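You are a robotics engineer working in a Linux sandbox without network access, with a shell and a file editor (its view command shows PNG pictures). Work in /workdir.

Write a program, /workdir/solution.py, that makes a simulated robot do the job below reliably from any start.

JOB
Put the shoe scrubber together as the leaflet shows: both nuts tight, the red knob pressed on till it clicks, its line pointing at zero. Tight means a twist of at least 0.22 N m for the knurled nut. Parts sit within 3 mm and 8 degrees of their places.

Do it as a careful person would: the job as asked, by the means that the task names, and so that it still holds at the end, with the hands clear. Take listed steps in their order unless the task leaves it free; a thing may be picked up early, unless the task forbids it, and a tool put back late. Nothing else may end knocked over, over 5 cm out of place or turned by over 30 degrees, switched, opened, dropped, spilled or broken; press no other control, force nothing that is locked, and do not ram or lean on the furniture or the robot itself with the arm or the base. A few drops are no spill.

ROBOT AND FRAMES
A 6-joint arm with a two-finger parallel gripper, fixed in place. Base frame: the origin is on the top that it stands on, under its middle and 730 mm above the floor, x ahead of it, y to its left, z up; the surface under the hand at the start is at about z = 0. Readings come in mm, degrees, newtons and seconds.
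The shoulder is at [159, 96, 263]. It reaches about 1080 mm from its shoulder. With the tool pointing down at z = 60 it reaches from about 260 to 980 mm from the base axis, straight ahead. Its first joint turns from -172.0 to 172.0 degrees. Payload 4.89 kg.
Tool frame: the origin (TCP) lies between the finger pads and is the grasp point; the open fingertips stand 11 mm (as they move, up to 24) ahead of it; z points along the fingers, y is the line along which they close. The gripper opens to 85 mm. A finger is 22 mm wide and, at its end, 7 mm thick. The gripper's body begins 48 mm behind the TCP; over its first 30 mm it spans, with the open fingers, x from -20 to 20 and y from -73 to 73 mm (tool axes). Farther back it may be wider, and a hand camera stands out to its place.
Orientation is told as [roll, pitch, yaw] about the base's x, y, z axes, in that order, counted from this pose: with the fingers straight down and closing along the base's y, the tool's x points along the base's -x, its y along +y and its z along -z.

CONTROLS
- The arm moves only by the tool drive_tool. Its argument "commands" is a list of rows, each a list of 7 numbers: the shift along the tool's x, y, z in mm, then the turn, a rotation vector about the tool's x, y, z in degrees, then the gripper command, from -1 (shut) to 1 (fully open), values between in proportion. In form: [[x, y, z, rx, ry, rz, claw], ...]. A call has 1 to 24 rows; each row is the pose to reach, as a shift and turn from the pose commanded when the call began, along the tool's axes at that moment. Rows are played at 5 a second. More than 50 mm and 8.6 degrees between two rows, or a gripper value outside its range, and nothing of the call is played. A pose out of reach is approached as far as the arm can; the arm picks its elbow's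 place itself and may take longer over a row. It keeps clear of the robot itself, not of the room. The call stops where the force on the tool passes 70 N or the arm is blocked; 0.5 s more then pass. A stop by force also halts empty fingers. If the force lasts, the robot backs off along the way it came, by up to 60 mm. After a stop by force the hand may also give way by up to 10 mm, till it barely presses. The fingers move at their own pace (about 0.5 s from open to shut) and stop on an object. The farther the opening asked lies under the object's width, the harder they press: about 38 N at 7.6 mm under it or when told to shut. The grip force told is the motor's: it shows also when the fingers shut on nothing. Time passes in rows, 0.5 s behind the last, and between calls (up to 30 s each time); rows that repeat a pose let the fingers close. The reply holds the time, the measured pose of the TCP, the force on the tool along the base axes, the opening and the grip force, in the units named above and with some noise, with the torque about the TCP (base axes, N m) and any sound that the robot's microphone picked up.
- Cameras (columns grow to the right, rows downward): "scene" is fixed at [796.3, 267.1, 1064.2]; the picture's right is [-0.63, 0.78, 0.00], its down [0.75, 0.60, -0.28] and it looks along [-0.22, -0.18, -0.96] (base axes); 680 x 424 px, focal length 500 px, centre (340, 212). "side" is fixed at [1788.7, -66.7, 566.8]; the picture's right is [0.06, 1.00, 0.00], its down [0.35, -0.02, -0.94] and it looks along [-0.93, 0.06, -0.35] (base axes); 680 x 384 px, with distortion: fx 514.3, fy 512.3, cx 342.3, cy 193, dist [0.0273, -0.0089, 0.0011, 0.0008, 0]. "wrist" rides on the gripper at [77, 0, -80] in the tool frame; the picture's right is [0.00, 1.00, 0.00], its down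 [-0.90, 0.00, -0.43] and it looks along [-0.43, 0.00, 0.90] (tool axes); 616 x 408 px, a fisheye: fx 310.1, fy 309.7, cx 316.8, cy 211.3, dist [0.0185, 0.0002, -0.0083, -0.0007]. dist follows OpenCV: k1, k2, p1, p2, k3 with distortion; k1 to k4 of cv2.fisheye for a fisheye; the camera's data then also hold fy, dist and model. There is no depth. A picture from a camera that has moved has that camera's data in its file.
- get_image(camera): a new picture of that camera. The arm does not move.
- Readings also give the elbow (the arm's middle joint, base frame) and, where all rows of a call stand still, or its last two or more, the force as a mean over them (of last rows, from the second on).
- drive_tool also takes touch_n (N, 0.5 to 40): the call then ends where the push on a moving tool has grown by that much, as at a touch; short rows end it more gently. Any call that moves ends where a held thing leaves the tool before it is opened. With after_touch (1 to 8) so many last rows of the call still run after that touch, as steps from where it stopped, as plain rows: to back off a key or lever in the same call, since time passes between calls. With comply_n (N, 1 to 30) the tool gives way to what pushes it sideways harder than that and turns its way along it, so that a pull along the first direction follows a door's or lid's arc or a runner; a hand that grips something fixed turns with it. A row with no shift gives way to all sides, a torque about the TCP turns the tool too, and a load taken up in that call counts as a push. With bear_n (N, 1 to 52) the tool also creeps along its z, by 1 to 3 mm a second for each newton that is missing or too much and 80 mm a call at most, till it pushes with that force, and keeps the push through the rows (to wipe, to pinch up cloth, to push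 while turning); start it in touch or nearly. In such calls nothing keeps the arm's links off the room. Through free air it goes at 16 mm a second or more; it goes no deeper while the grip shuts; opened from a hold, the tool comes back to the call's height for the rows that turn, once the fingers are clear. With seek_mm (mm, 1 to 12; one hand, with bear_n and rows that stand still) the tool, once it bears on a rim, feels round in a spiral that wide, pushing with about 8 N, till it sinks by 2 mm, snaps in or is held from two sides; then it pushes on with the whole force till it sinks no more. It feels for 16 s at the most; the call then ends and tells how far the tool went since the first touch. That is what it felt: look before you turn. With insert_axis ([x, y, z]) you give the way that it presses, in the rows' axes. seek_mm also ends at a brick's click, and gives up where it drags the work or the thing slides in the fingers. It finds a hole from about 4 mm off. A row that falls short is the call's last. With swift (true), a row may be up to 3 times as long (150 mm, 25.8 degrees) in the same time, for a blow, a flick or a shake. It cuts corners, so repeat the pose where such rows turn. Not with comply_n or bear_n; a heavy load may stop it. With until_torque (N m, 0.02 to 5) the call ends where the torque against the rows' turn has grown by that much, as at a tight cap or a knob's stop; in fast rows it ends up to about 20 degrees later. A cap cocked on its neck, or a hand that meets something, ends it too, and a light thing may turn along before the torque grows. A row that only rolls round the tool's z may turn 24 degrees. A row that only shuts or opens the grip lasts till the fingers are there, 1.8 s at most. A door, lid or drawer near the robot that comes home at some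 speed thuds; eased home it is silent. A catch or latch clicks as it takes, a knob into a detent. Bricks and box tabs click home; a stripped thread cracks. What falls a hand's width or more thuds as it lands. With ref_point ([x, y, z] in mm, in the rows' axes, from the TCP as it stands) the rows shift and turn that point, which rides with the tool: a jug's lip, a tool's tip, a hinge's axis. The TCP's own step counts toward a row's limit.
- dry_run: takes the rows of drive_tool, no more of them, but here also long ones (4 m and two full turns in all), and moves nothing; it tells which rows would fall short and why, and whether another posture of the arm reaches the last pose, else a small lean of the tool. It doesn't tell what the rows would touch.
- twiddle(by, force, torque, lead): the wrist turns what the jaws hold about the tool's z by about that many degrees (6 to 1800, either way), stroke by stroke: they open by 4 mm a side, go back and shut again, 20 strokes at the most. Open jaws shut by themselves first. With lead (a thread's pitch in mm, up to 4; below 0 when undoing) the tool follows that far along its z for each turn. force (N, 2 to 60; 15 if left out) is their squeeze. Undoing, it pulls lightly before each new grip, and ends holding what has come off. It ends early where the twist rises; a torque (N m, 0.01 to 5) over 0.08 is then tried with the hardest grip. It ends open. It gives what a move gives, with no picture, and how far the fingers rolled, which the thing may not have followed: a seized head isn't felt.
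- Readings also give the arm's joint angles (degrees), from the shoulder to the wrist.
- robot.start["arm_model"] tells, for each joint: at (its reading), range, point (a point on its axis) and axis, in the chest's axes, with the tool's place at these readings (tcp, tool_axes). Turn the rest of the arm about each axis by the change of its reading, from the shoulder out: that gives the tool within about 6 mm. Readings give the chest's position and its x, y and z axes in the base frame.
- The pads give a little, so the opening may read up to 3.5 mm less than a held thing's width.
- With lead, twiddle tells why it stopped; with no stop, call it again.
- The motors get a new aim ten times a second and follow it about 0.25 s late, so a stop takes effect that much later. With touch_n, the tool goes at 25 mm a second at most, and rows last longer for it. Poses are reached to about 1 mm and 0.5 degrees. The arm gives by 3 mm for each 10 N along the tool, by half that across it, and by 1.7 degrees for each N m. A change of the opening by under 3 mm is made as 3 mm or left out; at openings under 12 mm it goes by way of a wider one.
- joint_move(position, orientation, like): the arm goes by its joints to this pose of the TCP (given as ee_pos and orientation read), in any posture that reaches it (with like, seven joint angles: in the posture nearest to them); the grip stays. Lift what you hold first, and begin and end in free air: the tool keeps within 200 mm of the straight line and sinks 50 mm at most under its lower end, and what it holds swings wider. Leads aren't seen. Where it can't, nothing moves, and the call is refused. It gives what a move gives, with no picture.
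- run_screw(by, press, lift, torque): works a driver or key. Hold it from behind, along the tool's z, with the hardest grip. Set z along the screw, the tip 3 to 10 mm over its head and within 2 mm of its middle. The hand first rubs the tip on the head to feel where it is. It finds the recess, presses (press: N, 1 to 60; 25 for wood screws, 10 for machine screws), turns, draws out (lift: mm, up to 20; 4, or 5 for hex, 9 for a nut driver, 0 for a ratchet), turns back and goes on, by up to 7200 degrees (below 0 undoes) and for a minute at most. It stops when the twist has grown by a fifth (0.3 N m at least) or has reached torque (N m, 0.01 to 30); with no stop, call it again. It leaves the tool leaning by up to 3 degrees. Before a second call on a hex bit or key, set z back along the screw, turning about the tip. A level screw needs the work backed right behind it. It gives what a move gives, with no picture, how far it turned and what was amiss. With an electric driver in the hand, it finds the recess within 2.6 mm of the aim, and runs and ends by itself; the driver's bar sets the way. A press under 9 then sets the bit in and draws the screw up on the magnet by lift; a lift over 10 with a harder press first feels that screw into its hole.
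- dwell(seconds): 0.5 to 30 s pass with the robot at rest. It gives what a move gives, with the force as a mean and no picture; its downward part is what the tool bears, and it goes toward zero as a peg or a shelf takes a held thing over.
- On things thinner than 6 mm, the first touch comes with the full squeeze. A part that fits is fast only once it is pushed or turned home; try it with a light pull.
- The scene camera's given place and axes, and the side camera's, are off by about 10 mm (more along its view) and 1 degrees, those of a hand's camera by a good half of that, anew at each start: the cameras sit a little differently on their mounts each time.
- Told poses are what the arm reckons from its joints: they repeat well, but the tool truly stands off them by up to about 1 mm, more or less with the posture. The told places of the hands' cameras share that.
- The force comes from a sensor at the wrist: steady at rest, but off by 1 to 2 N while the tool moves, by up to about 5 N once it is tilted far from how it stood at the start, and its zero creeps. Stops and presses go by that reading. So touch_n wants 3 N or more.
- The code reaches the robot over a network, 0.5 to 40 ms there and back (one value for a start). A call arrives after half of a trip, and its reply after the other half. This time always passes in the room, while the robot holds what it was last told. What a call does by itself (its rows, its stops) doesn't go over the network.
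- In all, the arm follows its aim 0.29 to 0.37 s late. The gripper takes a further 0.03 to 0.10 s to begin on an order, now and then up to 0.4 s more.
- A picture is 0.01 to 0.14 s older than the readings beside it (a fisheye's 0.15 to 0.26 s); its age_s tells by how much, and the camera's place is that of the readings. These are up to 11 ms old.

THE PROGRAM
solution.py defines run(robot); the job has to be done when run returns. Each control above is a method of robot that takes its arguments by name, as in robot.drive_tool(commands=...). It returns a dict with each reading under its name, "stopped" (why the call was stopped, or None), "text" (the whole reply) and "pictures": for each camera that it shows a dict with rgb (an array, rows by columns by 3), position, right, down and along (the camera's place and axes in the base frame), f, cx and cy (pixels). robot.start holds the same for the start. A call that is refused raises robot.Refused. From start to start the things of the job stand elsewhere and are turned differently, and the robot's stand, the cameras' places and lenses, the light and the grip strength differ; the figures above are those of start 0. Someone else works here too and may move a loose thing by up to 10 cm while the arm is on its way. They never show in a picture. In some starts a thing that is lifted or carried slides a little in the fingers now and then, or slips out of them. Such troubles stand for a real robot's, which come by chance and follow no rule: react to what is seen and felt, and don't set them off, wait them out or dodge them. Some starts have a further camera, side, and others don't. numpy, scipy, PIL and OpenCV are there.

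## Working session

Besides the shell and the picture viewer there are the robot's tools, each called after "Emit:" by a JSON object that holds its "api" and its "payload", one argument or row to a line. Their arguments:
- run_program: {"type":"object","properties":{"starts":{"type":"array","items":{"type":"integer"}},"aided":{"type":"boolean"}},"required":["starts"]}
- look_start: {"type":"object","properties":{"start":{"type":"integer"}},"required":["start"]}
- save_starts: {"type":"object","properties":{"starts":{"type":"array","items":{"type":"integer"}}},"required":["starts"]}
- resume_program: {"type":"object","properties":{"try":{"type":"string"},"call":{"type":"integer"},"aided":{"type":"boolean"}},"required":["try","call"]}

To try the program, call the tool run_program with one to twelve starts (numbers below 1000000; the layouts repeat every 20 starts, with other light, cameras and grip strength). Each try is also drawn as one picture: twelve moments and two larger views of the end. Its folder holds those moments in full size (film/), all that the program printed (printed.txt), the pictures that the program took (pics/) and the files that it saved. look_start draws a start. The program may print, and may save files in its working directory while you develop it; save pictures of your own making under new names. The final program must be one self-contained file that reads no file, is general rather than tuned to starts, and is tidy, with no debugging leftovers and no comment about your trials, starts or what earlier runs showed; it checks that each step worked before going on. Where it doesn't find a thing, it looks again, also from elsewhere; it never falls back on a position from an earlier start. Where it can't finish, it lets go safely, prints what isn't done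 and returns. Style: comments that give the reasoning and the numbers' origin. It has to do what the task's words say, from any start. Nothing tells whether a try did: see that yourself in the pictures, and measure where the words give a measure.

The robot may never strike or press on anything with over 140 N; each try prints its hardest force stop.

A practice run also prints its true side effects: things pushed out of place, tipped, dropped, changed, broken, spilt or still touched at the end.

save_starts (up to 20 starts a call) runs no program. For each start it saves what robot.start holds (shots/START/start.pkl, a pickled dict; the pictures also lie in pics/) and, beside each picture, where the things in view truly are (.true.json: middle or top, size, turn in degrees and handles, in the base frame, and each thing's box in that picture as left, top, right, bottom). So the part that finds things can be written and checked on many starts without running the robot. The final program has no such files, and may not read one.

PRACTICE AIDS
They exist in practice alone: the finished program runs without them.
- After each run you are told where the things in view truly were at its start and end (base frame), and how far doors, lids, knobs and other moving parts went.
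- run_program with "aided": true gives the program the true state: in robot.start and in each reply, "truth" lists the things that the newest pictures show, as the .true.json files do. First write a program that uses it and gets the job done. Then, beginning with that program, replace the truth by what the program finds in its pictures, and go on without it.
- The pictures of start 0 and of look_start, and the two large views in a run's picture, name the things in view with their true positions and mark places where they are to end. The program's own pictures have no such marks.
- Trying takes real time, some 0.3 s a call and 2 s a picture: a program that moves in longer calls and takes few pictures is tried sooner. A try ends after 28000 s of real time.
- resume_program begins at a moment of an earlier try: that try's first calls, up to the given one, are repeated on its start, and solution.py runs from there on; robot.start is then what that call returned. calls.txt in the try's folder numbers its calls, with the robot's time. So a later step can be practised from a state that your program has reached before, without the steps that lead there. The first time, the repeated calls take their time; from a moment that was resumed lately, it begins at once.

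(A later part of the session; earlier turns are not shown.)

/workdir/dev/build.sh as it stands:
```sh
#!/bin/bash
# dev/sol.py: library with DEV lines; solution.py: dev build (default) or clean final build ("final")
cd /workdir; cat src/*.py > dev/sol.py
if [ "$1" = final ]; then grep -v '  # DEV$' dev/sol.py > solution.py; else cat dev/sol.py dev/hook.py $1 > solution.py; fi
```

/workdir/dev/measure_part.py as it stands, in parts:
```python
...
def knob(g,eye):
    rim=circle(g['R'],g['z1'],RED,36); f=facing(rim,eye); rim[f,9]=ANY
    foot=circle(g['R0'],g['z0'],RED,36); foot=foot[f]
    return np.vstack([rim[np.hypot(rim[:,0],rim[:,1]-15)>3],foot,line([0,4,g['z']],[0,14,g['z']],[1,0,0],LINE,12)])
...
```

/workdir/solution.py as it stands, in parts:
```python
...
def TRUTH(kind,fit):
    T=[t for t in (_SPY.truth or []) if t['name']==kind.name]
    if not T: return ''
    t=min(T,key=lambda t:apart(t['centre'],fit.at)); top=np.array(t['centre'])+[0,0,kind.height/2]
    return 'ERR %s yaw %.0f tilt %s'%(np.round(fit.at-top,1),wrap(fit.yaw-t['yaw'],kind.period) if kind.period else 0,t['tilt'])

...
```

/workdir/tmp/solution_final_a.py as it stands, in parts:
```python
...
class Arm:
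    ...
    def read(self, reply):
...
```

```bash
cd /workdir; n=$(grep -n "^run up" runs/022_start129/log.txt | head -1 | cut -d: -f1); sed -n "$((n-12)),$((n+14))p" runs/022_start129/log.txt | cut -c1-190; grep -B1 -h "^run up.*True" runs/04[014]_*/log.txt | grep drive | sed 's/.*STOP//' | sort | uniq -c | head; grep -h -A14 "^run up.*True" runs/04[014]_*/log.txt | grep follow_base | cut -c1-50 | head -30
```

```text
  #3 PIC wrist001
TRIAL start [278.0, 3.0, 113.0] 0
  #4 drive 12  t 991.2 [280.8, -16.5, 213.0] [-0.1, -0.4, 95.2] F [-0.4, 0.24, -0.38] Tz 0.02 w 30.0 0.1 j -41.9 -45.0 -137.2  
  #5 drive 12  t 994.3 [280.6, -17.4, 167.4] [-0.1, 0.3, 95.7] F [-0.52, 0.25, -0.65] Tz 0.01 w 30.0 0.1 j -41.5 -39.9 -137.3  
  #6 drive 4  t 996.2 [280.6, -17.4, 167.5] [0.0, 0.3, 95.7] F [-1.0, 0.39, -0.07] Tz 0.0 w 4.1 34.7 j -41.5 -39.9 -137.2  
  #7 PIC wrist002
gripped [-0.15  0.25  0.   -0.    0.    0.03] 1.0 ERR [ 0.2 -0.5  0.1] yaw -0 tilt 0
  #8 drive 8  t 998.5 [280.4, -17.4, 192.8] [0.0, 0.3, 95.7] F [-0.77, 0.51, -2.13] Tz -0.01 w 4.1 34.2 j -41.6 -43.4 -137.3  
  #9 drive 3  t 999.8 [280.4, -15.0, 196.8] [0.0, -4.9, 95.7] F [-0.46, 0.53, -2.16] Tz -0.01 w 4.1 34.2 j -45.6 -42.7 -141.4  
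  #10 drive 7 {'touch_n': 9} t 1001.9 [280.7, -15.8, 178.0] [0.1, -4.9, 95.7] F [-0.7, 0.2, -1.5] Tz -0.01 w 4.1 34.6 j -45.5 -40.3 -141.2  
feed 0 [-11.68   0.18   3.75] False
  #11 drive 7 {'touch_n': 5} t 1003.9 [281.6, -27.6, 177.4] [-0.1, -5.0, 95.6] F [-0.9, 1.8, -2.0] Tz -0.03 w 4.1 34.4 j -48.2 -39.4 -143.9 STOP stopped in row 7: the force on the tool chang
run up [-0.05  0.15  3.03] True
  #12 drive 6  t 1005.8 [280.5, -17.8, 170.5] [0.0, 0.6, 95.8] F [-1.31, 1.86, -1.89] Tz -0.01 w 4.1 34.2 j -41.3 -40.3 -137.1  
  #13 drive 3 {'touch_n': 6} t 1007.1 [281.1, -18.1, 167.5] [0.2, 0.5, 95.7] F [-2.2, 1.6, 3.6] Tz -0.04 w 4.1 34.4 j -41.2 -39.4 -136.9  
lower [1.27 0.16 0.28] 168.04825429092585 False [-2.2  1.6  3.6]
  #14 drive 4  t 1009.4 [281.0, -18.1, 167.5] [0.2, 0.5, 95.7] F [-1.08, 0.28, -0.21] Tz 0.01 w 5.9 0.0 j -41.2 -39.4 -137.0  
  #15 drive 4  t 1011.1 [281.0, -18.1, 167.5] [0.2, 0.5, 95.7] F [-1.02, 0.25, -0.22] Tz 0.01 w 18.1 0.1 j -41.2 -39.4 -137.0  
  #16 PIC wrist003
TRIAL (0, 0) [278.0, 2.0, 113.0] 0
  #17 drive 13  t 1014.5 [278.3, 3.7, 236.1] [-0.3, -0.1, 50.6] F [-0.62, 0.01, -0.69] Tz 0.0 w 18.1 0.0 j -37.0 -47.8 -87.7  
  #18 PIC wrist004
follow_base [ 0.12  0.03  0.1  -0.01] 0.9 79
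seated splash guard [-0.58  0.52  0.08 -0.  ] 0.68 37 ERR [-0.   0.2  0.3] yaw -0 tilt 0
steady True
  #19 PIC wrist005
TRIAL after [278.0, 2.0, 113.0] 0
      1  stopped in row 5: the force on the tool changed by as much as was asked; the commanded pos 
      1  stopped in row 6: the force on the tool changed by as much as was asked; the commanded pos 
     25  stopped in row 7: the force on the tool changed by as much as was asked; the commanded pos 
follow_base [-0.28 -0.46  0.02  0.03] 0.88 117
follow_base [0.08 0.23 0.09 0.01] 0.99 131
follow_base [ 0.65 -0.32  0.06 -0.06] 0.97 188
follow_base [-0.3  -0.21 -0.2   0.01] 0.92 115
follow_base [-0.38 -0.22 -0.02 -0.09] 0.92 122
follow_base [ 0.15 -0.19  0.06  0.08] 0.89 125
follow_base [ 0.13 -0.25 -0.21 -0.07] 0.98 131
follow_base [ 0.32  0.51 -0.2   0.01] 0.95 109
follow_base [-0.14  0.2  -0.09  0.12] 0.87 114
follow_base [-0.24  0.05  0.03  0.1 ] 0.92 123
follow_base [-0.23 -0.37 -0.06 -0.04] 0.88 122
follow_base [ 0.11 -0.67 -0.11  0.01] 0.92 116
follow_base [-0.1  -0.16 -0.03  0.06] 0.97 118
follow_base [-0.11 -0.02 -0.29 -0.06] 0.86 188
follow_base [ 0.19 -0.34 -0.14  0.15] 0.9 126
follow_base [ 0.39 -0.09  0.02 -0.16] 0.96 187
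follow_base [ 0.69 -0.69 -0.07  0.27] 0.97 131
follow_base [-0.3  -0.01 -0.01 -0.13] 0.97 117
follow_base [ 0.46  0.2  -0.17 -0.12] 0.93 123
follow_base [ 0.64 -0.56 -0.13  0.04] 0.86 190
follow_base [ 0.42 -0.24  0.   -0.15] 0.96 190
follow_base [-0.06 -0.44 -0.11 -0.09] 0.93 122
follow_base [ 0.42 -0.42 -0.13  0.  ] 0.88 190
follow_base [ 0.09 -0.27 -0.07  0.06] 0.92 122
follow_base [-0.23 -0.03 -0.13  0.01] 0.93 120
follow_base [-0.28  0.09 -0.02  0.  ] 0.89 123
follow_base [-0.13  0.1  -0.15 -0.1 ] 0.97 131
```

```bash
cd /workdir; n=$(grep -n "^run up.*False" runs/022_start129/log.txt | head -1 | cut -d: -f1); sed -n "$((n-12)),$((n+12))p" runs/022_start129/log.txt | cut -c1-170
```

```text
  #126 drive 12  t 1192.5 [279.5, -17.1, 212.9] [0.0, -0.3, 95.4] F [-0.06, 0.04, -0.61] Tz 0.02 w 30.0 0.0 j -42.1 -45.3 -137.5  
  #127 drive 11  t 1195.4 [281.2, -17.0, 168.8] [0.0, -0.3, 95.4] F [-0.19, -0.05, -0.19] Tz 0.02 w 30.0 0.2 j -41.8 -39.8 -137.3  
  #128 drive 3  t 1196.7 [280.6, -17.6, 167.7] [0.0, 0.5, 95.4] F [-0.01, -0.21, -0.05] Tz 0.01 w 30.0 0.0 j -41.5 -40.0 -137.0  
  #129 drive 3  t 1197.9 [280.1, -16.7, 168.4] [0.0, 0.0, 95.8] F [-0.55, 0.04, -0.39] Tz 0.01 w 30.0 0.1 j -41.8 -40.2 -137.6  
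  #130 drive 4  t 1199.6 [280.0, -16.7, 168.5] [0.0, 0.0, 95.8] F [-0.54, -0.15, -0.02] Tz 0.02 w 4.1 34.0 j -41.7 -40.2 -137.5  
  #131 PIC wrist033
gripped [-0.48  0.52 -0.    0.   -0.    0.16] 1.0 ERR [ 0.  -0.7  0.8] yaw -0 tilt 0
  #132 drive 8  t 1202.0 [279.9, -16.4, 194.5] [0.0, 0.0, 95.8] F [-0.52, 0.32, -1.91] Tz 0.01 w 4.1 35.1 j -41.8 -43.7 -137.6  
  #133 drive 4  t 1203.5 [281.6, -7.4, 197.3] [0.2, -5.0, 95.8] F [-0.23, -0.27, -1.81] Tz 0.02 w 4.1 33.8 j -43.6 -42.4 -139.4  
  #134 drive 7 {'touch_n': 9} t 1205.6 [280.7, -7.3, 178.9] [0.1, -4.9, 95.6] F [-2.7, 0.3, -0.1] Tz -0.03 w 4.1 34.5 j -43.7 -40.8 -139.4  
feed 0 [-11.47   1.15   3.93] False
  #135 drive 7 {'touch_n': 5} t 1207.7 [283.1, -26.4, 178.8] [0.2, -5.4, 95.6] F [-4.1, 1.4, -1.5] Tz -0.02 w 4.1 34.5 j -47.5 -38.6 -143.3  
run up [6.76 0.78 3.22] False
  #136 drive 7  t 1209.8 [282.0, -16.6, 171.4] [0.1, 0.1, 95.5] F [-4.42, -1.12, -1.04] Tz 0.05 w 4.1 34.8 j -41.1 -39.9 -136.7  
  #137 drive 3 {'touch_n': 6} t 1211.4 [281.4, -16.2, 168.8] [0.1, 0.1, 95.6] F [-4.1, 0.8, 0.6] Tz 0.08 w 4.1 34.3 j -41.2 -39.6 -136.7 STOP stopped in row 3: the force 
lower [7.31 1.28 0.44] 169.1157236143275 True [-4.1  0.8  0.6]
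  #138 drive 4  t 1213.3 [281.4, -16.3, 168.8] [0.2, 0.1, 95.6] F [-0.62, -0.12, -0.34] Tz 0.01 w 5.9 0.0 j -41.1 -39.4 -136.7  
  #139 drive 4  t 1215.0 [281.4, -16.3, 168.8] [0.2, 0.1, 95.6] F [-0.41, -0.11, -0.32] Tz 0.02 w 18.1 0.0 j -41.1 -39.4 -136.7  
  #140 PIC wrist034
TRIAL (7, -2) [277.0, 3.0, 113.0] 1
  #141 drive 13  t 1218.3 [278.8, 2.4, 238.5] [-0.6, -0.6, 50.5] F [-0.54, -0.07, -0.57] Tz 0.01 w 18.1 0.0 j -38.0 -48.4 -88.4  
  #142 PIC wrist035
follow_base [-0.14  0.12  0.04  0.06] 0.91 80
seated splash guard [-0.1   0.33 -1.5  -0.01] 0.63 38 ERR [ 0.1 -0.5 -0.6] yaw -0 tilt 0
steady True
```

```bash
cd /workdir; dev/build.sh final; python3 - <<'E'
import ast,re,collections
src=open('solution.py').read(); t=ast.parse(src)
print('long',[i+1 for i,l in enumerate(src.splitlines()) if len(l)>120], 'dev',[l for l in src.splitlines() if re.search(r'DEV|(?<!np\.)\blog\(|Spy|TRUTH|open\(',l)])
E
diff tmp/solution_final_a.py solution.py; cp -r src tmp/src_ctx10b; cp solution.py tmp/solution_final_b.py
```

```text
long [] dev ['# How much a pixel is of each colour, from u = log(red / green) and v = log(green / blue), which do not']
1061a1062,1069
> def fit_guard(views, frame):
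>     """The guard stands upright or, with one end on its holder's wall, tilted lengthwise by 4.5 degrees."""
>     reaches = (5, 4, 3, 2)
>     level = fit_edges(views, guard_edges, upright(*frame[:3, 3], yaw_of(frame)), [5, 5, 3, 0.01, 0.01, 3], reaches)
>     tilted = fit_edges(views, guard_edges, frame, [5, 5, 6, 0.01, 4, 3], reaches)
>     return tilted if tilt_of(tilted.frame) > 2 and tilted.share > level.share + 0.03 else level
> 
> 
1326c1334
<             fit = fit_edges(views, guard_edges, frame, [5, 5, 3, 0.01, 0.01, 3], (5, 4, 3, 2))
---
>             fit = fit_guard(views, frame)
1328c1336,1338
<             if fit.share > 0.63 and self.may_lie_at(fit.at, floor):
---
>             # Where it was last known to be, less will do.
>             expected = any(part.kind is GUARD and apart(part.at, fit.at) < 40 for part in self.loose)
>             if fit.share > (0.45 if expected else 0.63) and self.may_lie_at(fit.at, floor):
1510c1520,1525
<         fit = fit_part(kind, views, upright(*part.at, yaw_of(part.frame)), [3, 3, 3, 0.01, 0.01])
---
>         if kind is GUARD:
>             # Its long edges fit anywhere along it, so the fit is started from several places.
>             fit = max((fit_guard(views, part.frame @ upright(x, 0, 0)) for x in range(-30, 31, 6)),
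>                       key=lambda fit: fit.share - apart(fit.at, part.at) / 300)
>         else:
>             fit = fit_part(kind, views, upright(*part.at, yaw_of(part.frame)), [3, 3, 3, 0.01, 0.01])
1685a1701,1702
>         # Once it has failed to go in, it may well sit farther along between the pads than it seems.
>         inset = 12 if seat.carries == 1 else 35
1687,1688c1704,1705
<             arm.move(tool(end, -12, y, 22, 5), step=6, hold=2)
<             arm.move(tool(end, -12, y, 4, 5), step=3, touch_n=9)
---
>             arm.move(tool(end, -inset, y, 22, 5), step=6, hold=2)
>             arm.move(tool(end, -inset, y, 4, 5), step=3, touch_n=9)
1693c1710,1711
<         arm.move(tool(end, 8, y, 4, 5), step=3, touch_n=5)
---
>         if arm.move(tool(end, 30, y, 4, 5), step=3, touch_n=5):
>             raise Trouble("the splash guard did not meet its channel's end")
```

Emit:
{"api": "run_program", "payload": {
  "starts": [1021,1023,1025,1027,1029,1030,1032,1034,1036,1038]
}}

```text
start 1021: the program ran to its end; ended at 1129 s after 511 calls; force stops 0; side effects: none; picture: runs/051_start1021/film.png
truly, at the start (base frame, mm): scrubber base middle [609.0, 43.0, 82.0], turned 126.0 degrees; seal collar middle [418.0, 195.0, 11.0], turned 145.0 degrees; blue brush disc middle [844.0, -250.0, 17.0], turned 150.0 degrees; yellow brush disc middle [834.0, -103.0, 17.0], turned 130.0 degrees; white brush disc middle [338.0, 139.0, 17.0], turned 155.0 degrees; seal collar middle [471.0, 248.0, 11.0], turned 120.0 degrees; blue brush disc middle [263.0, 214.0, 17.0], turned 120.0 degrees; yellow brush disc middle [765.0, -179.0, 17.0], turned 143.0 degrees; white brush disc middle [912.0, -174.0, 17.0], turned 116.0 degrees; splash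 guard middle [742.0, -282.0, 59.0], turned 138.0 degrees; soap cup middle [317.0, 296.0, 27.0], turned 135.0 degrees; knurled nut middle [367.0, 246.0, 15.0], turned 135.0 degrees; knurled nut middle [420.0, 299.0, 15.0], turned 135.0 degrees; speed knob middle [349.0, 431.0, 10.0], turned 66.0 degrees; shoe scrubber leaflet middle [357.0, -168.0, 133.0], turned 136.0 degrees
truly, at the end (base frame, mm): scrubber base middle [609.0, 43.0, 82.0], turned 125.0 degrees; seal collar middle [678.0, -30.0, 65.0], turned 37.0 degrees; blue brush disc middle [603.0, 76.0, 85.0], turned -148.0 degrees; yellow brush disc middle [603.0, 75.0, 111.0], turned 126.0 degrees; white brush disc middle [603.0, 76.0, 137.0], turned 124.0 degrees; seal collar middle [603.0, 76.0, 65.0], turned 125.0 degrees; blue brush disc middle [678.0, -30.0, 85.0], turned 127.0 degrees; yellow brush disc middle [678.0, -30.0, 111.0], turned 125.0 degrees; white brush disc middle [678.0, -30.0, 137.0], turned 125.0 degrees; splash guard middle [578.0, -22.0, 113.0], turned 125.0 degrees; soap cup middle [503.0, 119.0, 81.0], turned 65.0 degrees; knurled nut middle [603.0, 76.0, 161.0], turned 125.0 degrees; knurled nut middle [678.0, -30.0, 161.0], turned 88.0 degrees; speed knob middle [570.0, 167.0, 70.0], turned 125.0 degrees; shoe scrubber leaflet middle [357.0, -168.0, 133.0], turned 136.0 degrees
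The shoe scrubber is put together.

start 1023: the program ran to its end; ended at 1120 s after 506 calls; force stops 0; side effects: none; picture: runs/051_start1023/film.png
truly, at the start (base frame, mm): scrubber base middle [432.0, 440.0, 82.0], turned -92.0 degrees; seal collar middle [266.0, 429.0, 11.0], turned -169.0 degrees; blue brush disc middle [912.0, 428.0, 17.0], turned -155.0 degrees; yellow brush disc middle [785.0, 502.0, 17.0], turned -175.0 degrees; white brush disc middle [250.0, 332.0, 17.0], turned -159.0 degrees; seal collar middle [278.0, 508.0, 11.0], turned -96.0 degrees; blue brush disc middle [144.0, 331.0, 17.0], turned 166.0 degrees; yellow brush disc middle [808.0, 403.0, 17.0], turned -162.0 degrees; white brush disc middle [888.0, 527.0, 17.0], turned 171.0 degrees; splash guard middle [881.0, 326.0, 59.0], turned -167.0 degrees; soap cup middle [123.0, 427.0, 27.0], turned -179.0 degrees; knurled nut middle [194.0, 428.0, 15.0], turned -179.0 degrees; knurled nut middle [172.0, 591.0, 11.0], turned 105.0 degrees; speed knob middle [44.0, 558.0, 10.0], turned -55.0 degrees; dark parts tray middle [196.0, 410.0, 6.0], turned -179.0 degrees
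truly, at the end (base frame, mm): scrubber base middle [431.0, 440.0, 82.0], turned -92.0 degrees; blue brush disc middle [416.0, 410.0, 85.0], turned -92.0 degrees; yellow brush disc middle [421.0, 540.0, 111.0], turned 178.0 degrees; white brush disc middle [417.0, 410.0, 137.0], turned 178.0 degrees; seal collar middle [416.0, 410.0, 65.0], turned -89.0 degrees; blue brush disc middle [421.0, 540.0, 85.0], turned 178.0 degrees; yellow brush disc middle [416.0, 410.0, 111.0], turned 177.0 degrees; white brush disc middle [421.0, 541.0, 137.0], turned 178.0 degrees; splash guard middle [495.0, 472.0, 113.0], turned -92.0 degrees; soap cup middle [469.0, 315.0, 81.0], turned -166.0 degrees; knurled nut middle [416.0, 410.0, 161.0], turned 170.0 degrees; knurled nut middle [421.0, 540.0, 161.0], turned 60.0 degrees; speed knob middle [387.0, 317.0, 70.0], turned -91.0 degrees; shoe scrubber leaflet middle [384.0, 135.0, 133.0], turned 176.0 degrees; dark parts tray middle [196.0, 410.0, 6.0], turned -179.0 degrees
The shoe scrubber is put together.

start 1025: the program ran to its end; ended at 1150 s after 538 calls; force stops 0; side effects: none; picture: runs/051_start1025/film.png
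truly, at the start (base frame, mm): scrubber base middle [615.0, 11.0, 82.0], turned -159.0 degrees; seal collar middle [418.0, 194.0, 11.0], turned 145.0 degrees; blue brush disc middle [875.0, -271.0, 17.0], turned 157.0 degrees; yellow brush disc middle [847.0, -126.0, 17.0], turned 137.0 degrees; white brush disc middle [338.0, 138.0, 17.0], turned 155.0 degrees; seal collar middle [487.0, 246.0, 11.0], turned 74.0 degrees; blue brush disc middle [263.0, 213.0, 17.0], turned 120.0 degrees; yellow brush disc middle [788.0, -210.0, 17.0], turned 150.0 degrees; white brush disc middle [934.0, -188.0, 17.0], turned 123.0 degrees; splash guard middle [779.0, -315.0, 59.0], turned 145.0 degrees; soap cup middle [316.0, 295.0, 27.0], turned 135.0 degrees; knurled nut middle [367.0, 245.0, 15.0], turned 135.0 degrees; knurled nut middle [415.0, 347.0, 15.0], turned -14.0 degrees; speed knob middle [313.0, 395.0, 10.0], turned -42.0 degrees; dark parts tray middle [355.0, 231.0, 6.0], turned 135.0 degrees; shoe scrubber leaflet middle [360.0, -164.0, 133.0], turned 135.0 degrees
truly, at the end (base frame, mm): scrubber base middle [614.0, 11.0, 82.0], turned -159.0 degrees; seal collar middle [703.0, 60.0, 65.0], turned 109.0 degrees; blue brush disc middle [581.0, 14.0, 85.0], turned -158.0 degrees; yellow brush disc middle [581.0, 13.0, 111.0], turned 111.0 degrees; white brush disc middle [702.0, 60.0, 137.0], turned 111.0 degrees; seal collar middle [581.0, 14.0, 65.0], turned 20.0 degrees; blue brush disc middle [703.0, 60.0, 85.0], turned 109.0 degrees; yellow brush disc middle [702.0, 59.0, 111.0], turned -160.0 degrees; white brush disc middle [581.0, 13.0, 137.0], turned 111.0 degrees; splash guard middle [669.0, -34.0, 113.0], turned -159.0 degrees; soap cup middle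 [513.0, -72.0, 81.0], turned 125.0 degrees; knurled nut middle [703.0, 60.0, 161.0], turned 133.0 degrees; knurled nut middle [581.0, 14.0, 161.0], turned 4.0 degrees; speed knob middle [484.0, 5.0, 70.0], turned -160.0 degrees; shoe scrubber leaflet middle [360.0, -164.0, 133.0], turned 135.0 degrees
Attempt 1: the seal collar is not where it was.
Attempt 1: the part slipped out of the fingers.
The shoe scrubber is put together.

start 1027: the program ran to its end; ended at 1089 s after 488 calls; force stops 0; side effects: none; picture: runs/051_start1027/film.png
truly, at the start (base frame, mm): scrubber base middle [342.0, -456.0, 82.0], turned 88.0 degrees; seal collar middle [319.0, -691.0, 11.0], turned -80.0 degrees; blue brush disc middle [336.0, -93.0, 17.0], turned -71.0 degrees; yellow brush disc middle [247.0, -210.0, 17.0], turned -91.0 degrees; white brush disc middle [415.0, -708.0, 17.0], turned -70.0 degrees; seal collar middle [244.0, -691.0, 11.0], turned -105.0 degrees; blue brush disc middle [415.0, -814.0, 17.0], turned -105.0 degrees; yellow brush disc middle [348.0, -198.0, 17.0], turned -78.0 degrees; white brush disc middle [235.0, -105.0, 17.0], turned -105.0 degrees; splash guard middle [433.0, -134.0, 59.0], turned -83.0 degrees; soap cup middle [319.0, -834.0, 27.0], turned -90.0 degrees; knurled nut middle [319.0, -763.0, 15.0], turned -90.0 degrees; knurled nut middle [258.0, -766.0, 15.0], turned 28.0 degrees; speed knob middle [127.0, -784.0, 10.0], turned -101.0 degrees; dark brush tray middle [322.0, -148.0, 9.0], turned -83.0 degrees; pink t-shirt middle [649.0, -86.0, 46.0], its own corners (two of the hem, then the upper outer ends) [[747.0, -129.0, 2.0], [715.0, -110.0, 2.0], [745.0, -47.0, 31.0], [744.0, -60.0, 4.0]],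 the middle of its top edge [590.0, -65.0, 79.0], 12% lying open
truly, at the end (base frame, mm): scrubber base middle [342.0, -456.0, 82.0], turned 88.0 degrees; seal collar middle [353.0, -556.0, 65.0], turned -89.0 degrees; blue brush disc middle [357.0, -426.0, 85.0], turned -91.0 degrees; yellow brush disc middle [353.0, -556.0, 111.0], turned -92.0 degrees; white brush disc middle [353.0, -556.0, 137.0], turned -92.0 degrees; seal collar middle [357.0, -426.0, 65.0], turned -89.0 degrees; blue brush disc middle [353.0, -556.0, 85.0], turned -93.0 degrees; yellow brush disc middle [357.0, -426.0, 111.0], turned -90.0 degrees; white brush disc middle [357.0, -426.0, 137.0], turned 179.0 degrees; splash guard middle [279.0, -489.0, 113.0], turned -92.0 degrees; soap cup middle [304.0, -330.0, 81.0], turned -106.0 degrees; knurled nut middle [357.0, -426.0, 161.0], turned -109.0 degrees; knurled nut middle [353.0, -556.0, 161.0], turned -28.0 degrees; speed knob middle [386.0, -333.0, 70.0], turned 89.0 degrees; shoe scrubber leaflet middle [645.0, -508.0, 133.0], turned -84.0 degrees; dark parts tray middle [337.0, -761.0, 6.0], turned -90.0 degrees
The shoe scrubber is put together.

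start 1029: the program ran to its end; ended at 1148 s after 526 calls; force stops 0; side effects: none; picture: runs/051_start1029/film.png
truly, at the start (base frame, mm): scrubber base middle [337.0, 43.0, 82.0], turned 96.0 degrees; seal collar middle [328.0, -210.0, 11.0], turned -89.0 degrees; blue brush disc middle [321.0, 429.0, 17.0], turned -74.0 degrees; yellow brush disc middle [226.0, 316.0, 17.0], turned -94.0 degrees; white brush disc middle [420.0, -241.0, 17.0], turned -79.0 degrees; seal collar middle [254.0, -198.0, 11.0], turned -114.0 degrees; blue brush disc middle [404.0, -346.0, 17.0], turned -114.0 degrees; yellow brush disc middle [328.0, 323.0, 17.0], turned -81.0 degrees; white brush disc middle [219.0, 422.0, 17.0], turned -108.0 degrees; splash guard middle [416.0, 382.0, 59.0], turned -86.0 degrees; soap cup middle [306.0, -351.0, 27.0], turned -99.0 degrees; knurled nut middle [317.0, -281.0, 15.0], turned -99.0 degrees; knurled nut middle [221.0, -277.0, 15.0], turned -130.0 degrees; speed knob middle [230.0, -353.0, 14.0], turned -164.0 degrees; shoe scrubber leaflet middle [633.0, -1.0, 133.0], turned -82.0 degrees
truly, at the end (base frame, mm): scrubber base middle [336.0, 43.0, 82.0], turned 95.0 degrees; blue brush disc middle [347.0, 74.0, 85.0], turned -177.0 degrees; yellow brush disc middle [360.0, -55.0, 111.0], turned -175.0 degrees; white brush disc middle [347.0, 74.0, 137.0], turned 5.0 degrees; seal collar middle [360.0, -55.0, 65.0], turned -84.0 degrees; blue brush disc middle [359.0, -55.0, 85.0], turned -85.0 degrees; yellow brush disc middle [347.0, 74.0, 111.0], turned -84.0 degrees; white brush disc middle [360.0, -55.0, 137.0], turned -174.0 degrees; splash guard middle [277.0, 3.0, 113.0], turned -85.0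 degrees; soap cup middle [282.0, 163.0, 81.0], turned -109.0 degrees; knurled nut middle [359.0, -55.0, 161.0], turned -81.0 degrees; knurled nut middle [347.0, 74.0, 161.0], turned -145.0 degrees; speed knob middle [364.0, 170.0, 70.0], turned 100.0 degrees; shoe scrubber leaflet middle [633.0, -1.0, 133.0], turned -82.0 degrees
Attempt 1: the knurled nut is not where it was.
The shoe scrubber is put together.

start 1030: the program ran to its end; ended at 1099 s after 505 calls; force stops 0; side effects: none; picture: runs/051_start1030/film.png
truly, at the start (base frame, mm): scrubber base middle [228.0, -530.0, 82.0], turned -17.0 degrees; seal collar middle [265.0, -740.0, 11.0], turned -79.0 degrees; blue brush disc middle [289.0, -141.0, 17.0], turned -74.0 degrees; yellow brush disc middle [193.0, -253.0, 17.0], turned -94.0 degrees; white brush disc middle [361.0, -756.0, 17.0], turned -69.0 degrees; seal collar middle [190.0, -741.0, 11.0], turned -104.0 degrees; blue brush disc middle [363.0, -862.0, 17.0], turned -104.0 degrees; yellow brush disc middle [295.0, -247.0, 17.0], turned -81.0 degrees; white brush disc middle [187.0, -147.0, 17.0], turned -108.0 degrees; splash guard middle [384.0, -188.0, 59.0], turned -86.0 degrees; soap cup middle [267.0, -883.0, 27.0], turned -89.0 degrees; knurled nut middle [266.0, -812.0, 15.0], turned -89.0 degrees; knurled nut middle [191.0, -813.0, 15.0], turned -89.0 degrees; speed knob middle [-23.0, -893.0, 10.0], turned -115.0 degrees; shoe scrubber leaflet middle [607.0, -533.0, 133.0], turned -76.0 degrees
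truly, at the end (base frame, mm): scrubber base middle [228.0, -529.0, 82.0], turned -17.0 degrees; seal collar middle [252.0, -551.0, 65.0], turned -106.0 degrees; blue brush disc middle [252.0, -551.0, 85.0], turned -107.0 degrees; yellow brush disc middle [252.0, -550.0, 111.0], turned -108.0 degrees; white brush disc middle [128.0, -512.0, 137.0], turned -107.0 degrees; seal collar middle [128.0, -512.0, 65.0], turned -104.0 degrees; blue brush disc middle [128.0, -512.0, 85.0], turned -111.0 degrees; yellow brush disc middle [128.0, -512.0, 111.0], turned -107.0 degrees; white brush disc middle [252.0, -551.0, 137.0], turned 163.0 degrees; splash guard middle [213.0, -459.0, 113.0], turned -17.0 degrees; soap cup middle [359.0, -525.0, 81.0], turned -174.0 degrees; knurled nut middle [252.0, -551.0, 161.0], turned -108.0 degrees; knurled nut middle [128.0, -512.0, 161.0], turned -109.0 degrees; speed knob middle [334.0, -603.0, 70.0], turned -17.0 degrees; dark parts tray middle [284.0, -810.0, 6.0], turned -89.0 degrees; shoe scrubber leaflet middle [607.0, -533.0, 133.0], turned -76.0 degrees
The shoe scrubber is put together.

start 1032: the program ran to its end; ended at 1086 s after 504 calls; force stops 0; side effects: none; picture: runs/051_start1032/film.png
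truly, at the start (base frame, mm): scrubber base middle [234.0, -498.0, 82.0], turned 171.0 degrees; seal collar middle [200.0, -776.0, 11.0], turned 38.0 degrees; blue brush disc middle [295.0, -156.0, 17.0], turned -81.0 degrees; yellow brush disc middle [188.0, -258.0, 17.0], turned -101.0 degrees; white brush disc middle [363.0, -757.0, 17.0], turned -70.0 degrees; seal collar middle [229.0, -659.0, 7.0], turned -126.0 degrees; blue brush disc middle [363.0, -863.0, 17.0], turned -105.0 degrees; yellow brush disc middle [290.0, -262.0, 17.0], turned -88.0 degrees; white brush disc middle [193.0, -152.0, 17.0], turned -115.0 degrees; splash guard middle [384.0, -213.0, 59.0], turned -93.0 degrees; soap cup middle [267.0, -883.0, 27.0], turned -90.0 degrees; knurled nut middle [267.0, -812.0, 15.0], turned -90.0 degrees; knurled nut middle [84.0, -816.0, 11.0], turned -87.0 degrees; speed knob middle [14.0, -845.0, 10.0], turned 145.0 degrees
truly, at the end (base frame, mm): scrubber base middle [234.0, -497.0, 82.0], turned 171.0 degrees; seal collar middle [335.0, -500.0, 65.0], turned 80.0 degrees; blue brush disc middle [207.0, -479.0, 85.0], turned -99.0 degrees; yellow brush disc middle [206.0, -479.0, 111.0], turned -99.0 degrees; white brush disc middle [335.0, -499.0, 137.0], turned -100.0 degrees; seal collar middle [207.0, -479.0, 65.0], turned 81.0 degrees; blue brush disc middle [335.0, -499.0, 85.0], turned -96.0 degrees; yellow brush disc middle [335.0, -499.0, 111.0], turned -100.0 degrees; white brush disc middle [207.0, -479.0, 137.0], turned 170.0 degrees; splash guard middle [259.0, -564.0, 113.0], turned -9.0 degrees; soap cup middle [105.0, -519.0, 81.0], turned -9.0 degrees; knurled nut middle [207.0, -479.0, 161.0], turned -89.0 degrees; knurled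 nut middle [335.0, -499.0, 161.0], turned -114.0 degrees; speed knob middle [118.0, -438.0, 70.0], turned 171.0 degrees; dark brush tray middle [273.0, -208.0, 9.0], turned -93.0 degrees; shoe scrubber leaflet middle [609.0, -541.0, 133.0], turned -87.0 degrees
The shoe scrubber is put together.

start 1034: the program ran to its end; ended at 1117 s after 528 calls; force stops 0; side effects: none; picture: runs/051_start1034/film.png
truly, at the start (base frame, mm): scrubber base middle [230.0, -495.0, 82.0], turned -172.0 degrees; seal collar middle [273.0, -758.0, 11.0], turned -79.0 degrees; blue brush disc middle [290.0, -149.0, 17.0], turned -77.0 degrees; yellow brush disc middle [189.0, -256.0, 17.0], turned -97.0 degrees; white brush disc middle [369.0, -774.0, 17.0], turned -69.0 degrees; seal collar middle [198.0, -758.0, 11.0], turned -104.0 degrees; blue brush disc middle [370.0, -880.0, 17.0], turned -104.0 degrees; yellow brush disc middle [291.0, -255.0, 17.0], turned -84.0 degrees; white brush disc middle [188.0, -150.0, 17.0], turned -111.0 degrees; splash guard middle [383.0, -200.0, 59.0], turned -89.0 degrees; soap cup middle [274.0, -901.0, 27.0], turned -89.0 degrees; knurled nut middle [274.0, -830.0, 15.0], turned -89.0 degrees; knurled nut middle [110.0, -874.0, 11.0], turned -95.0 degrees; speed knob middle [57.0, -818.0, 10.0], turned 159.0 degrees; dark brush tray middle [271.0, -202.0, 9.0], turned -89.0 degrees
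truly, at the end (base frame, mm): scrubber base middle [230.0, -493.0, 82.0], turned -172.0 degrees; seal collar middle [198.0, -484.0, 65.0], turned -85.0 degrees; blue brush disc middle [198.0, -484.0, 85.0], turned -83.0 degrees; yellow brush disc middle [327.0, -466.0, 111.0], turned -83.0 degrees; white brush disc middle [327.0, -466.0, 137.0], turned -80.0 degrees; seal collar middle [327.0, -466.0, 65.0], turned -174.0 degrees; blue brush disc middle [327.0, -465.0, 85.0], turned -80.0 degrees; yellow brush disc middle [198.0, -484.0, 111.0], turned -81.0 degrees; white brush disc middle [198.0, -484.0, 137.0], turned -171.0 degrees; splash guard middle [274.0, -550.0, 113.0], turned -172.0 degrees; soap cup middle [113.0, -552.0, 81.0], turned -6.0 degrees; knurled nut middle [327.0, -466.0, 161.0], turned -91.0 degrees; knurled nut middle [198.0, -484.0, 161.0], turned -121.0 degrees; speed knob middle [102.0, -471.0, 70.0], turned -172.0 degrees; shoe scrubber leaflet middle [581.0, -608.0, 133.0], turned -85.0 degrees; dark brush tray middle [271.0, -202.0, 9.0], turned -89.0 degrees
The shoe scrubber is put together.

start 1036: the program ran to its end; ended at 1154 s after 543 calls; force stops 0; side effects: none; picture: runs/051_start1036/film.png
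truly, at the start (base frame, mm): scrubber base middle [517.0, 524.0, 82.0], turned 58.0 degrees; seal collar middle [263.0, 429.0, 11.0], turned -170.0 degrees; blue brush disc middle [901.0, 401.0, 17.0], turned -168.0 degrees; yellow brush disc middle [795.0, 502.0, 17.0], turned 172.0 degrees; white brush disc middle [245.0, 333.0, 17.0], turned -160.0 degrees; seal collar middle [263.0, 504.0, 11.0], turned 165.0 degrees; blue brush disc middle [139.0, 334.0, 17.0], turned 165.0 degrees; yellow brush disc middle [795.0, 400.0, 17.0], turned -175.0 degrees; white brush disc middle [901.0, 503.0, 17.0], turned 158.0 degrees; splash guard middle [849.0, 308.0, 59.0], turned -180.0 degrees; soap cup middle [120.0, 430.0, 27.0], turned 180.0 degrees; knurled nut middle [191.0, 429.0, 15.0], turned 180.0 degrees; knurled nut middle [168.0, 565.0, 13.0], turned -10.0 degrees; speed knob middle [118.0, 680.0, 10.0], turned 73.0 degrees; shoe scrubber leaflet middle [468.0, 110.0, 133.0], turned -169.0 degrees
truly, at the end (base frame, mm): scrubber base middle [516.0, 524.0, 82.0], turned 58.0 degrees; seal collar middle [475.0, 431.0, 65.0], turned 148.0 degrees; blue brush disc middle [544.0, 542.0, 85.0], turned 149.0 degrees; yellow brush disc middle [544.0, 541.0, 111.0], turned 147.0 degrees; white brush disc middle [544.0, 542.0, 137.0], turned -123.0 degrees; seal collar middle [544.0, 542.0, 65.0], turned 148.0 degrees; blue brush disc middle [475.0, 431.0, 85.0], turned 144.0 degrees; yellow brush disc middle [475.0, 431.0, 111.0], turned -123.0 degrees; white brush disc middle [475.0, 432.0, 137.0], turned 147.0 degrees; splash guard middle [445.0, 527.0, 113.0], turned -122.0 degrees; soap cup middle [547.0, 651.0, 81.0], turned 13.0 degrees; knurled nut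 middle [544.0, 542.0, 161.0], turned -179.0 degrees; knurled nut middle [475.0, 431.0, 161.0], turned -85.0 degrees; speed knob middle [616.0, 608.0, 70.0], turned 57.0 degrees
The shoe scrubber is put together.

start 1038: the program ran to its end; ended at 1639 s after 758 calls; force stops 0; side effects: none; picture: runs/051_start1038/film.png
truly, at the start (base frame, mm): scrubber base middle [324.0, 39.0, 82.0], turned -8.0 degrees; seal collar middle [317.0, -190.0, 11.0], turned -80.0 degrees; blue brush disc middle [346.0, 460.0, 17.0], turned -79.0 degrees; yellow brush disc middle [243.0, 355.0, 17.0], turned -99.0 degrees; white brush disc middle [413.0, -207.0, 17.0], turned -70.0 degrees; seal collar middle [242.0, -190.0, 11.0], turned -105.0 degrees; blue brush disc middle [413.0, -313.0, 17.0], turned -105.0 degrees; yellow brush disc middle [345.0, 354.0, 17.0], turned -86.0 degrees; white brush disc middle [244.0, 461.0, 17.0], turned -113.0 degrees; splash guard middle [437.0, 406.0, 59.0], turned -91.0 degrees; soap cup middle [317.0, -333.0, 27.0], turned -90.0 degrees; knurled nut middle [317.0, -262.0, 15.0], turned -90.0 degrees; knurled nut middle [242.0, -262.0, 15.0], turned -90.0 degrees; speed knob middle [102.0, -310.0, 10.0], turned 165.0 degrees; dark parts tray middle [335.0, -260.0, 6.0], turned -90.0 degrees; shoe scrubber leaflet middle [650.0, 29.0, 133.0], turned -94.0 degrees
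truly, at the end (base frame, mm): scrubber base middle [364.0, 47.0, 82.0], turned -6.0 degrees; seal collar middle [392.0, 30.0, 65.0], turned -95.0 degrees; blue brush disc middle [392.0, 30.0, 85.0], turned 174.0 degrees; yellow brush disc middle [262.0, 44.0, 111.0], turned 173.0 degrees; white brush disc middle [263.0, 44.0, 137.0], turned -8.0 degrees; seal collar middle [263.0, 45.0, 65.0], turned -96.0 degrees; blue brush disc middle [263.0, 44.0, 85.0], turned -96.0 degrees; yellow brush disc middle [392.0, 30.0, 111.0], turned -96.0 degrees; white brush disc middle [392.0, 30.0, 137.0], turned 173.0 degrees; splash guard middle [336.0, 112.0, 113.0], turned 174.0 degrees; soap cup middle [492.0, 76.0, 81.0], turned 175.0 degrees; knurled nut middle [263.0, 44.0, 161.0], turned 164.0 degrees; knurled nut middle [392.0, 30.0, 161.0], turned -60.0 degrees; speed knob middle [482.0, -6.0, 70.0], turned -9.0 degrees; shoe scrubber leaflet middle [650.0, 29.0, 133.0], turned -94.0 degrees
Attempt 1: the blue brush disc would not go into its seat.
Attempt 2: the seat of the blue brush disc is out of reach.
Attempt 3: row 1 steps farther than a row can; nothing moved.
The shoe scrubber is put together.
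```

```bash
cd /workdir; cmp solution.py tmp/solution_final_b.py && echo same; python3 - <<'E'
import numpy as np
# base(x,y,yaw), guard(x,y,z,yaw), cup, knob(x,y,z,yaw), nuts
D={1021:((609,43,125),(578,-22,113,125),(503,119,81),(570,167,70,125),(603,76,161),(678,-30,161)),
1023:((431,440,-92),(495,472,113,-92),(469,315,81),(387,317,70,-91),(416,410,161),(421,540,161)),
1025:((614,11,-159),(669,-34,113,-159),(513,-72,81),(484,5,70,-160),(703,60,161),(581,14,161)),
1027:((342,-456,88),(279,-489,113,-92),(304,-330,81),(386,-333,70,89),(357,-426,161),(353,-556,161)),
1029:((336,43,95),(277,3,113,-85),(282,163,81),(364,170,70,100),(359,-55,161),(347,74,161)),
1030:((228,-529,-17),(213,-459,113,-17),(359,-525,81),(334,-603,70,-17),(252,-551,161),(128,-512,161)),
1032:((234,-497,171),(259,-564,113,-9),(105,-519,81),(118,-438,70,171),(207,-479,161),(335,-499,161)),
1034:((230,-493,-172),(274,-550,113,-172),(113,-552,81),(102,-471,70,-172),(327,-466,161),(198,-484,161)),
1036:((516,524,58),(445,527,113,-122),(547,651,81),(616,608,70,57),(544,542,161),(475,431,161)),
1038:((364,47,-6),(336,112,113,174),(492,76,81),(482,-6,70,-9),(263,44,161),(392,30,161))}
for s,(b,g,c,k,n1,n2) in D.items():
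    a=np.radians(b[2]); R=np.array([[np.cos(a),-np.sin(a)],[np.sin(a),np.cos(a)]])
    e=lambda p,q:round(float(np.linalg.norm(np.array(p[:2])-b[:2]-R@q)),1)
    print(s,'guard',e(g,(-35,62)),(g[3]-b[2]+90)%180-90,'cup',e(c,(124,42)),'knob',e(k,(124,-40)),'line',(k[3]-b[2]+180)%360-180,'nuts',[min(e(n,q) for q in((-100,-14),(30,-14))) for n in(n1,n2)])
E
cat runs/051_start1038/printed.txt; sed -n 60,260p runs/051_start1038/calls.txt | awk '{printf "%s:%s:%s ", $1,$2,substr($4,1,3)}'
```

```text
same
1021 guard 0.8 0 cup 1.6 knob 0.8 line 0 nuts [0.5, 0.9]
1023 guard 1.2 0 cup 0.5 knob 0.6 line 1 nuts [0.5, 0.7]
1025 guard 0.4 0 cup 0.7 knob 1.1 line -1 nuts [0.7, 0.7]
1027 guard 0.3 0 cup 0.7 knob 0.6 line 1 nuts [0.5, 0.7]
1029 guard 0.4 0 cup 1.4 knob 1.0 line 5 nuts [0.5, 0.3]
1030 guard 0.6 0 cup 0.2 knob 1.0 line 0 nuts [0.6, 1.2]
1032 guard 0.3 0 cup 0.1 knob 0.2 line 0 nuts [0.7, 0.2]
1034 guard 0.9 0 cup 0.2 knob 0.5 line 0 nuts [0.8, 0.8]
1036 guard 0.2 0 cup 1.0 knob 0.4 line -1 nuts [0.2, 0.8]
1038 guard 0.5 0 cup 0.3 knob 1.2 line -3 nuts [0.5, 0.4]
Attempt 1: the blue brush disc would not go into its seat.
Attempt 2: the seat of the blue brush disc is out of reach.
Attempt 3: row 1 steps farther than a row can; nothing moved.
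The shoe scrubber is put together.
60:119.3:dri 61:119.3:get 62:121.4:dri 63:123.0:dri 64:123.1:get 65:125.3:dri 66:125.3:get 67:130.5:dri 68:130.6:get 69:132.7:dri 70:132.8:get 71:136.3:dri 72:139.0:dri 73:140.6:dri 74:145.2:dri 75:147.0:dri 76:148.4:dri 77:150.1:dri 78:150.1:dry 79:153.2:dri 80:153.2:get 81:157.9:dri 82:159.3:dri 83:159.3:get 84:162.0:dri 85:162.0:get 86:164.5:dry 87:164.5:dry 88:167.8:dri 89:167.8:get 90:168.3:dry 91:172.8:dri 92:172.8:get 93:174.9:dri 94:176.2:dri 95:177.8:dri 96:177.8:get 97:180.1:dri 98:180.1:get 99:185.1:dri 100:185.1:get 101:187.3:dri 102:187.3:get 103:188.7:dri 104:192.1:dri 105:194.7:dri 106:196.3:dri 107:201.0:dri 108:202.8:dri 109:204.2:dri 110:206.0:dri 111:206.1:dry 112:208.3:dri 113:208.3:get 114:213.0:dri 115:214.4:dri 116:214.4:get 117:217.1:dri 118:217.1:get 119:219.7:dry 120:219.7:dry 121:223.1:dri 122:223.2:get 123:223.7:dry 124:226.7:dri 125:226.7:get 126:228.7:dri 127:230.3:dri 128:230.3:get 129:232.6:dri 130:232.6:get 131:238.0:dri 132:238.0:get 133:240.2:dri 134:240.2:get 135:241.8:dri 136:243.0:dri 137:244.2:dri 138:245.2:dri 139:246.1:dri 140:247.1:dri 141:247.9:dri 142:248.9:dri 143:249.7:dri 144:250.8:dri 145:251.6:dri 146:252.6:dri 147:253.4:dri 148:254.4:dri 149:255.2:dri 150:256.3:dri 151:257.1:dri 152:258.1:dri 153:258.9:dri 154:260.0:dri 155:260.8:dri 156:261.8:dri 157:262.6:dri 158:263.6:dri 159:264.5:dri 160:265.5:dri 161:267.1:dri 162:270.1:dri 163:270.2:get 164:272.4:dri 165:272.4:get 166:274.8:dri 167:277.1:dri 168:277.1:get 169:279.3:dri 170:279.4:get 171:284.9:dri 172:286.8:dri 173:290.2:dri 174:292.2:dri 175:294.4:dri 176:298.7:dri 177:298.7:get 178:301.3:dri 179:301.4:get 180:303.6:dry 181:303.6:dry 182:307.1:dri 183:307.1:get 184:307.5:dry 185:310.6:dri 186:310.6:get 187:312.7:dri 188:313.9:dri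 189:315.6:dri 190:315.6:get 191:317.8:dri 192:317.9:get 193:322.7:dri 194:324.1:dri 195:324.1:get 196:326.3:dri 197:326.3:get 198:327.7:dri 199:331.1:dri 200:334.4:dri 201:336.0:dri 202:337.2:dri 203:340.3:dri 204:343.3:dri 205:343.3:get 206:345.6:dri 207:345.6:get 208:348.0:dri 209:349.8:dri 210:349.9:dry 211:352.7:dri 212:352.7:get 213:354.2:dri 214:355.6:dri 215:355.6:dry 216:357.5:dri 217:357.5:get 218:357.6:get 219:363.5:dri 220:363.5:get 221:366.1:dri 222:366.2:get 223:368.1:dry 224:368.2:dry 225:371.6:dri 226:371.6:get 227:372.1:dry 228:375.1:dri 229:375.1:get 230:377.2:dri 231:378.9:dri 232:378.9:get 233:381.2:dri 234:381.2:get 235:386.1:dri 236:387.5:dri 237:387.5:get 238:389.7:dri 239:389.7:get 240:391.1:dri 241:394.5:dri 242:397.7:dri 243:399.3:dri 244:403.9:dri 245:405.8:dri 246:407.2:dri 247:409.0:dri 248:409.0:dry 249:411.1:dri 250:411.1:get 251:411.2:dry 252:414.6:dri 253:414.6:get 254:419.3:dri 255:421.7:dri 256:421.8:get 257:424.4:dri 258:424.4:get 259:426.5:dry 260:426.6:dry 
```

View /workdir/runs/051_start1038/film.png

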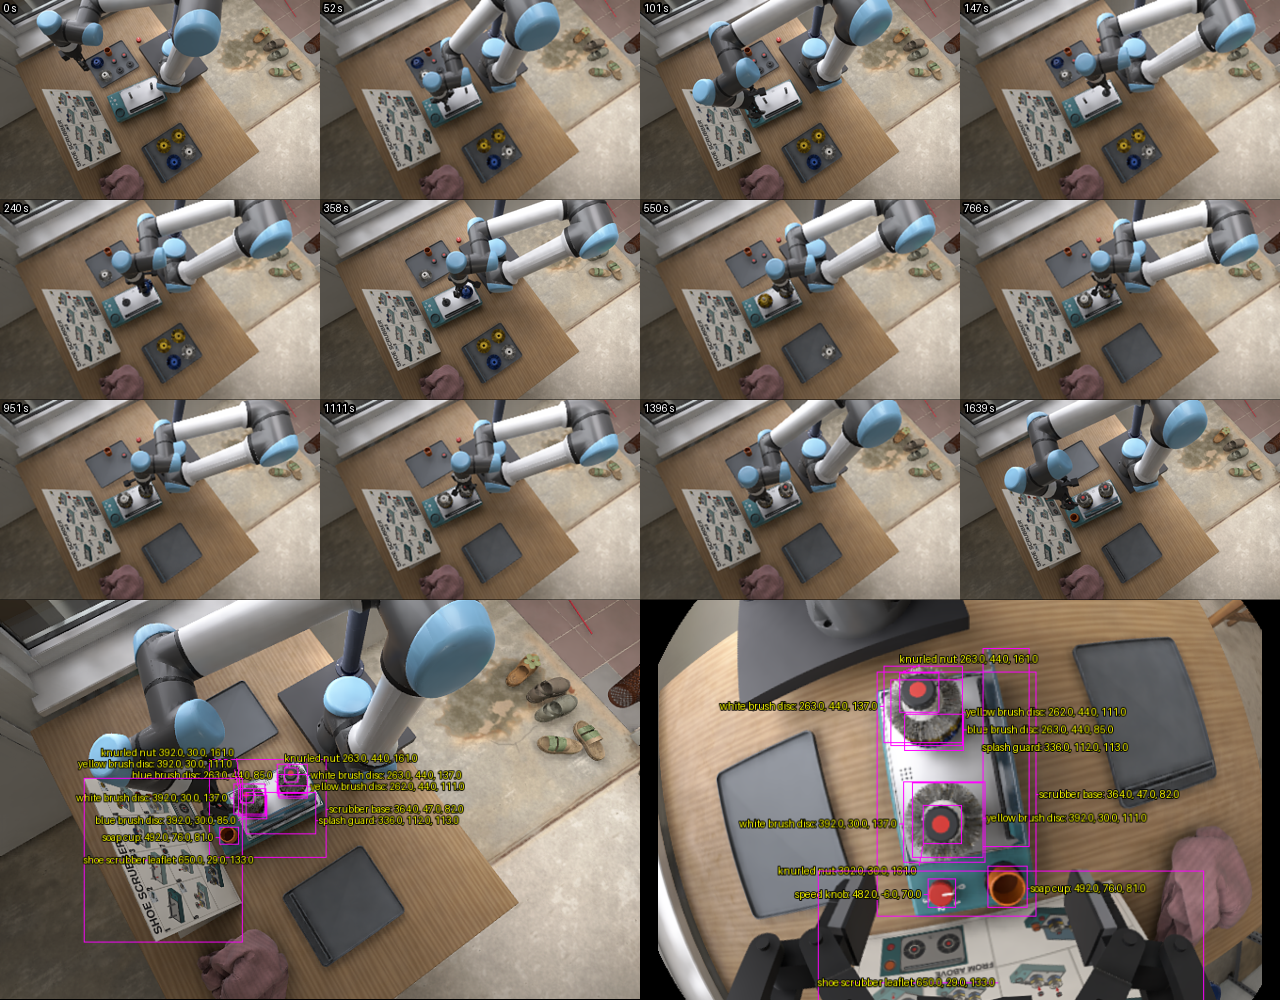

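```bash
cd /workdir && cmp solution.py tmp/solution_final_b.py && echo identical && python3 -m py_compile solution.py && echo compiles && wc -l solution.py && grep -nE "open\(|pickle|truth|np\.load|imread|imwrite" solution.py | head
```

```text
identical
compiles
2020 solution.py
```

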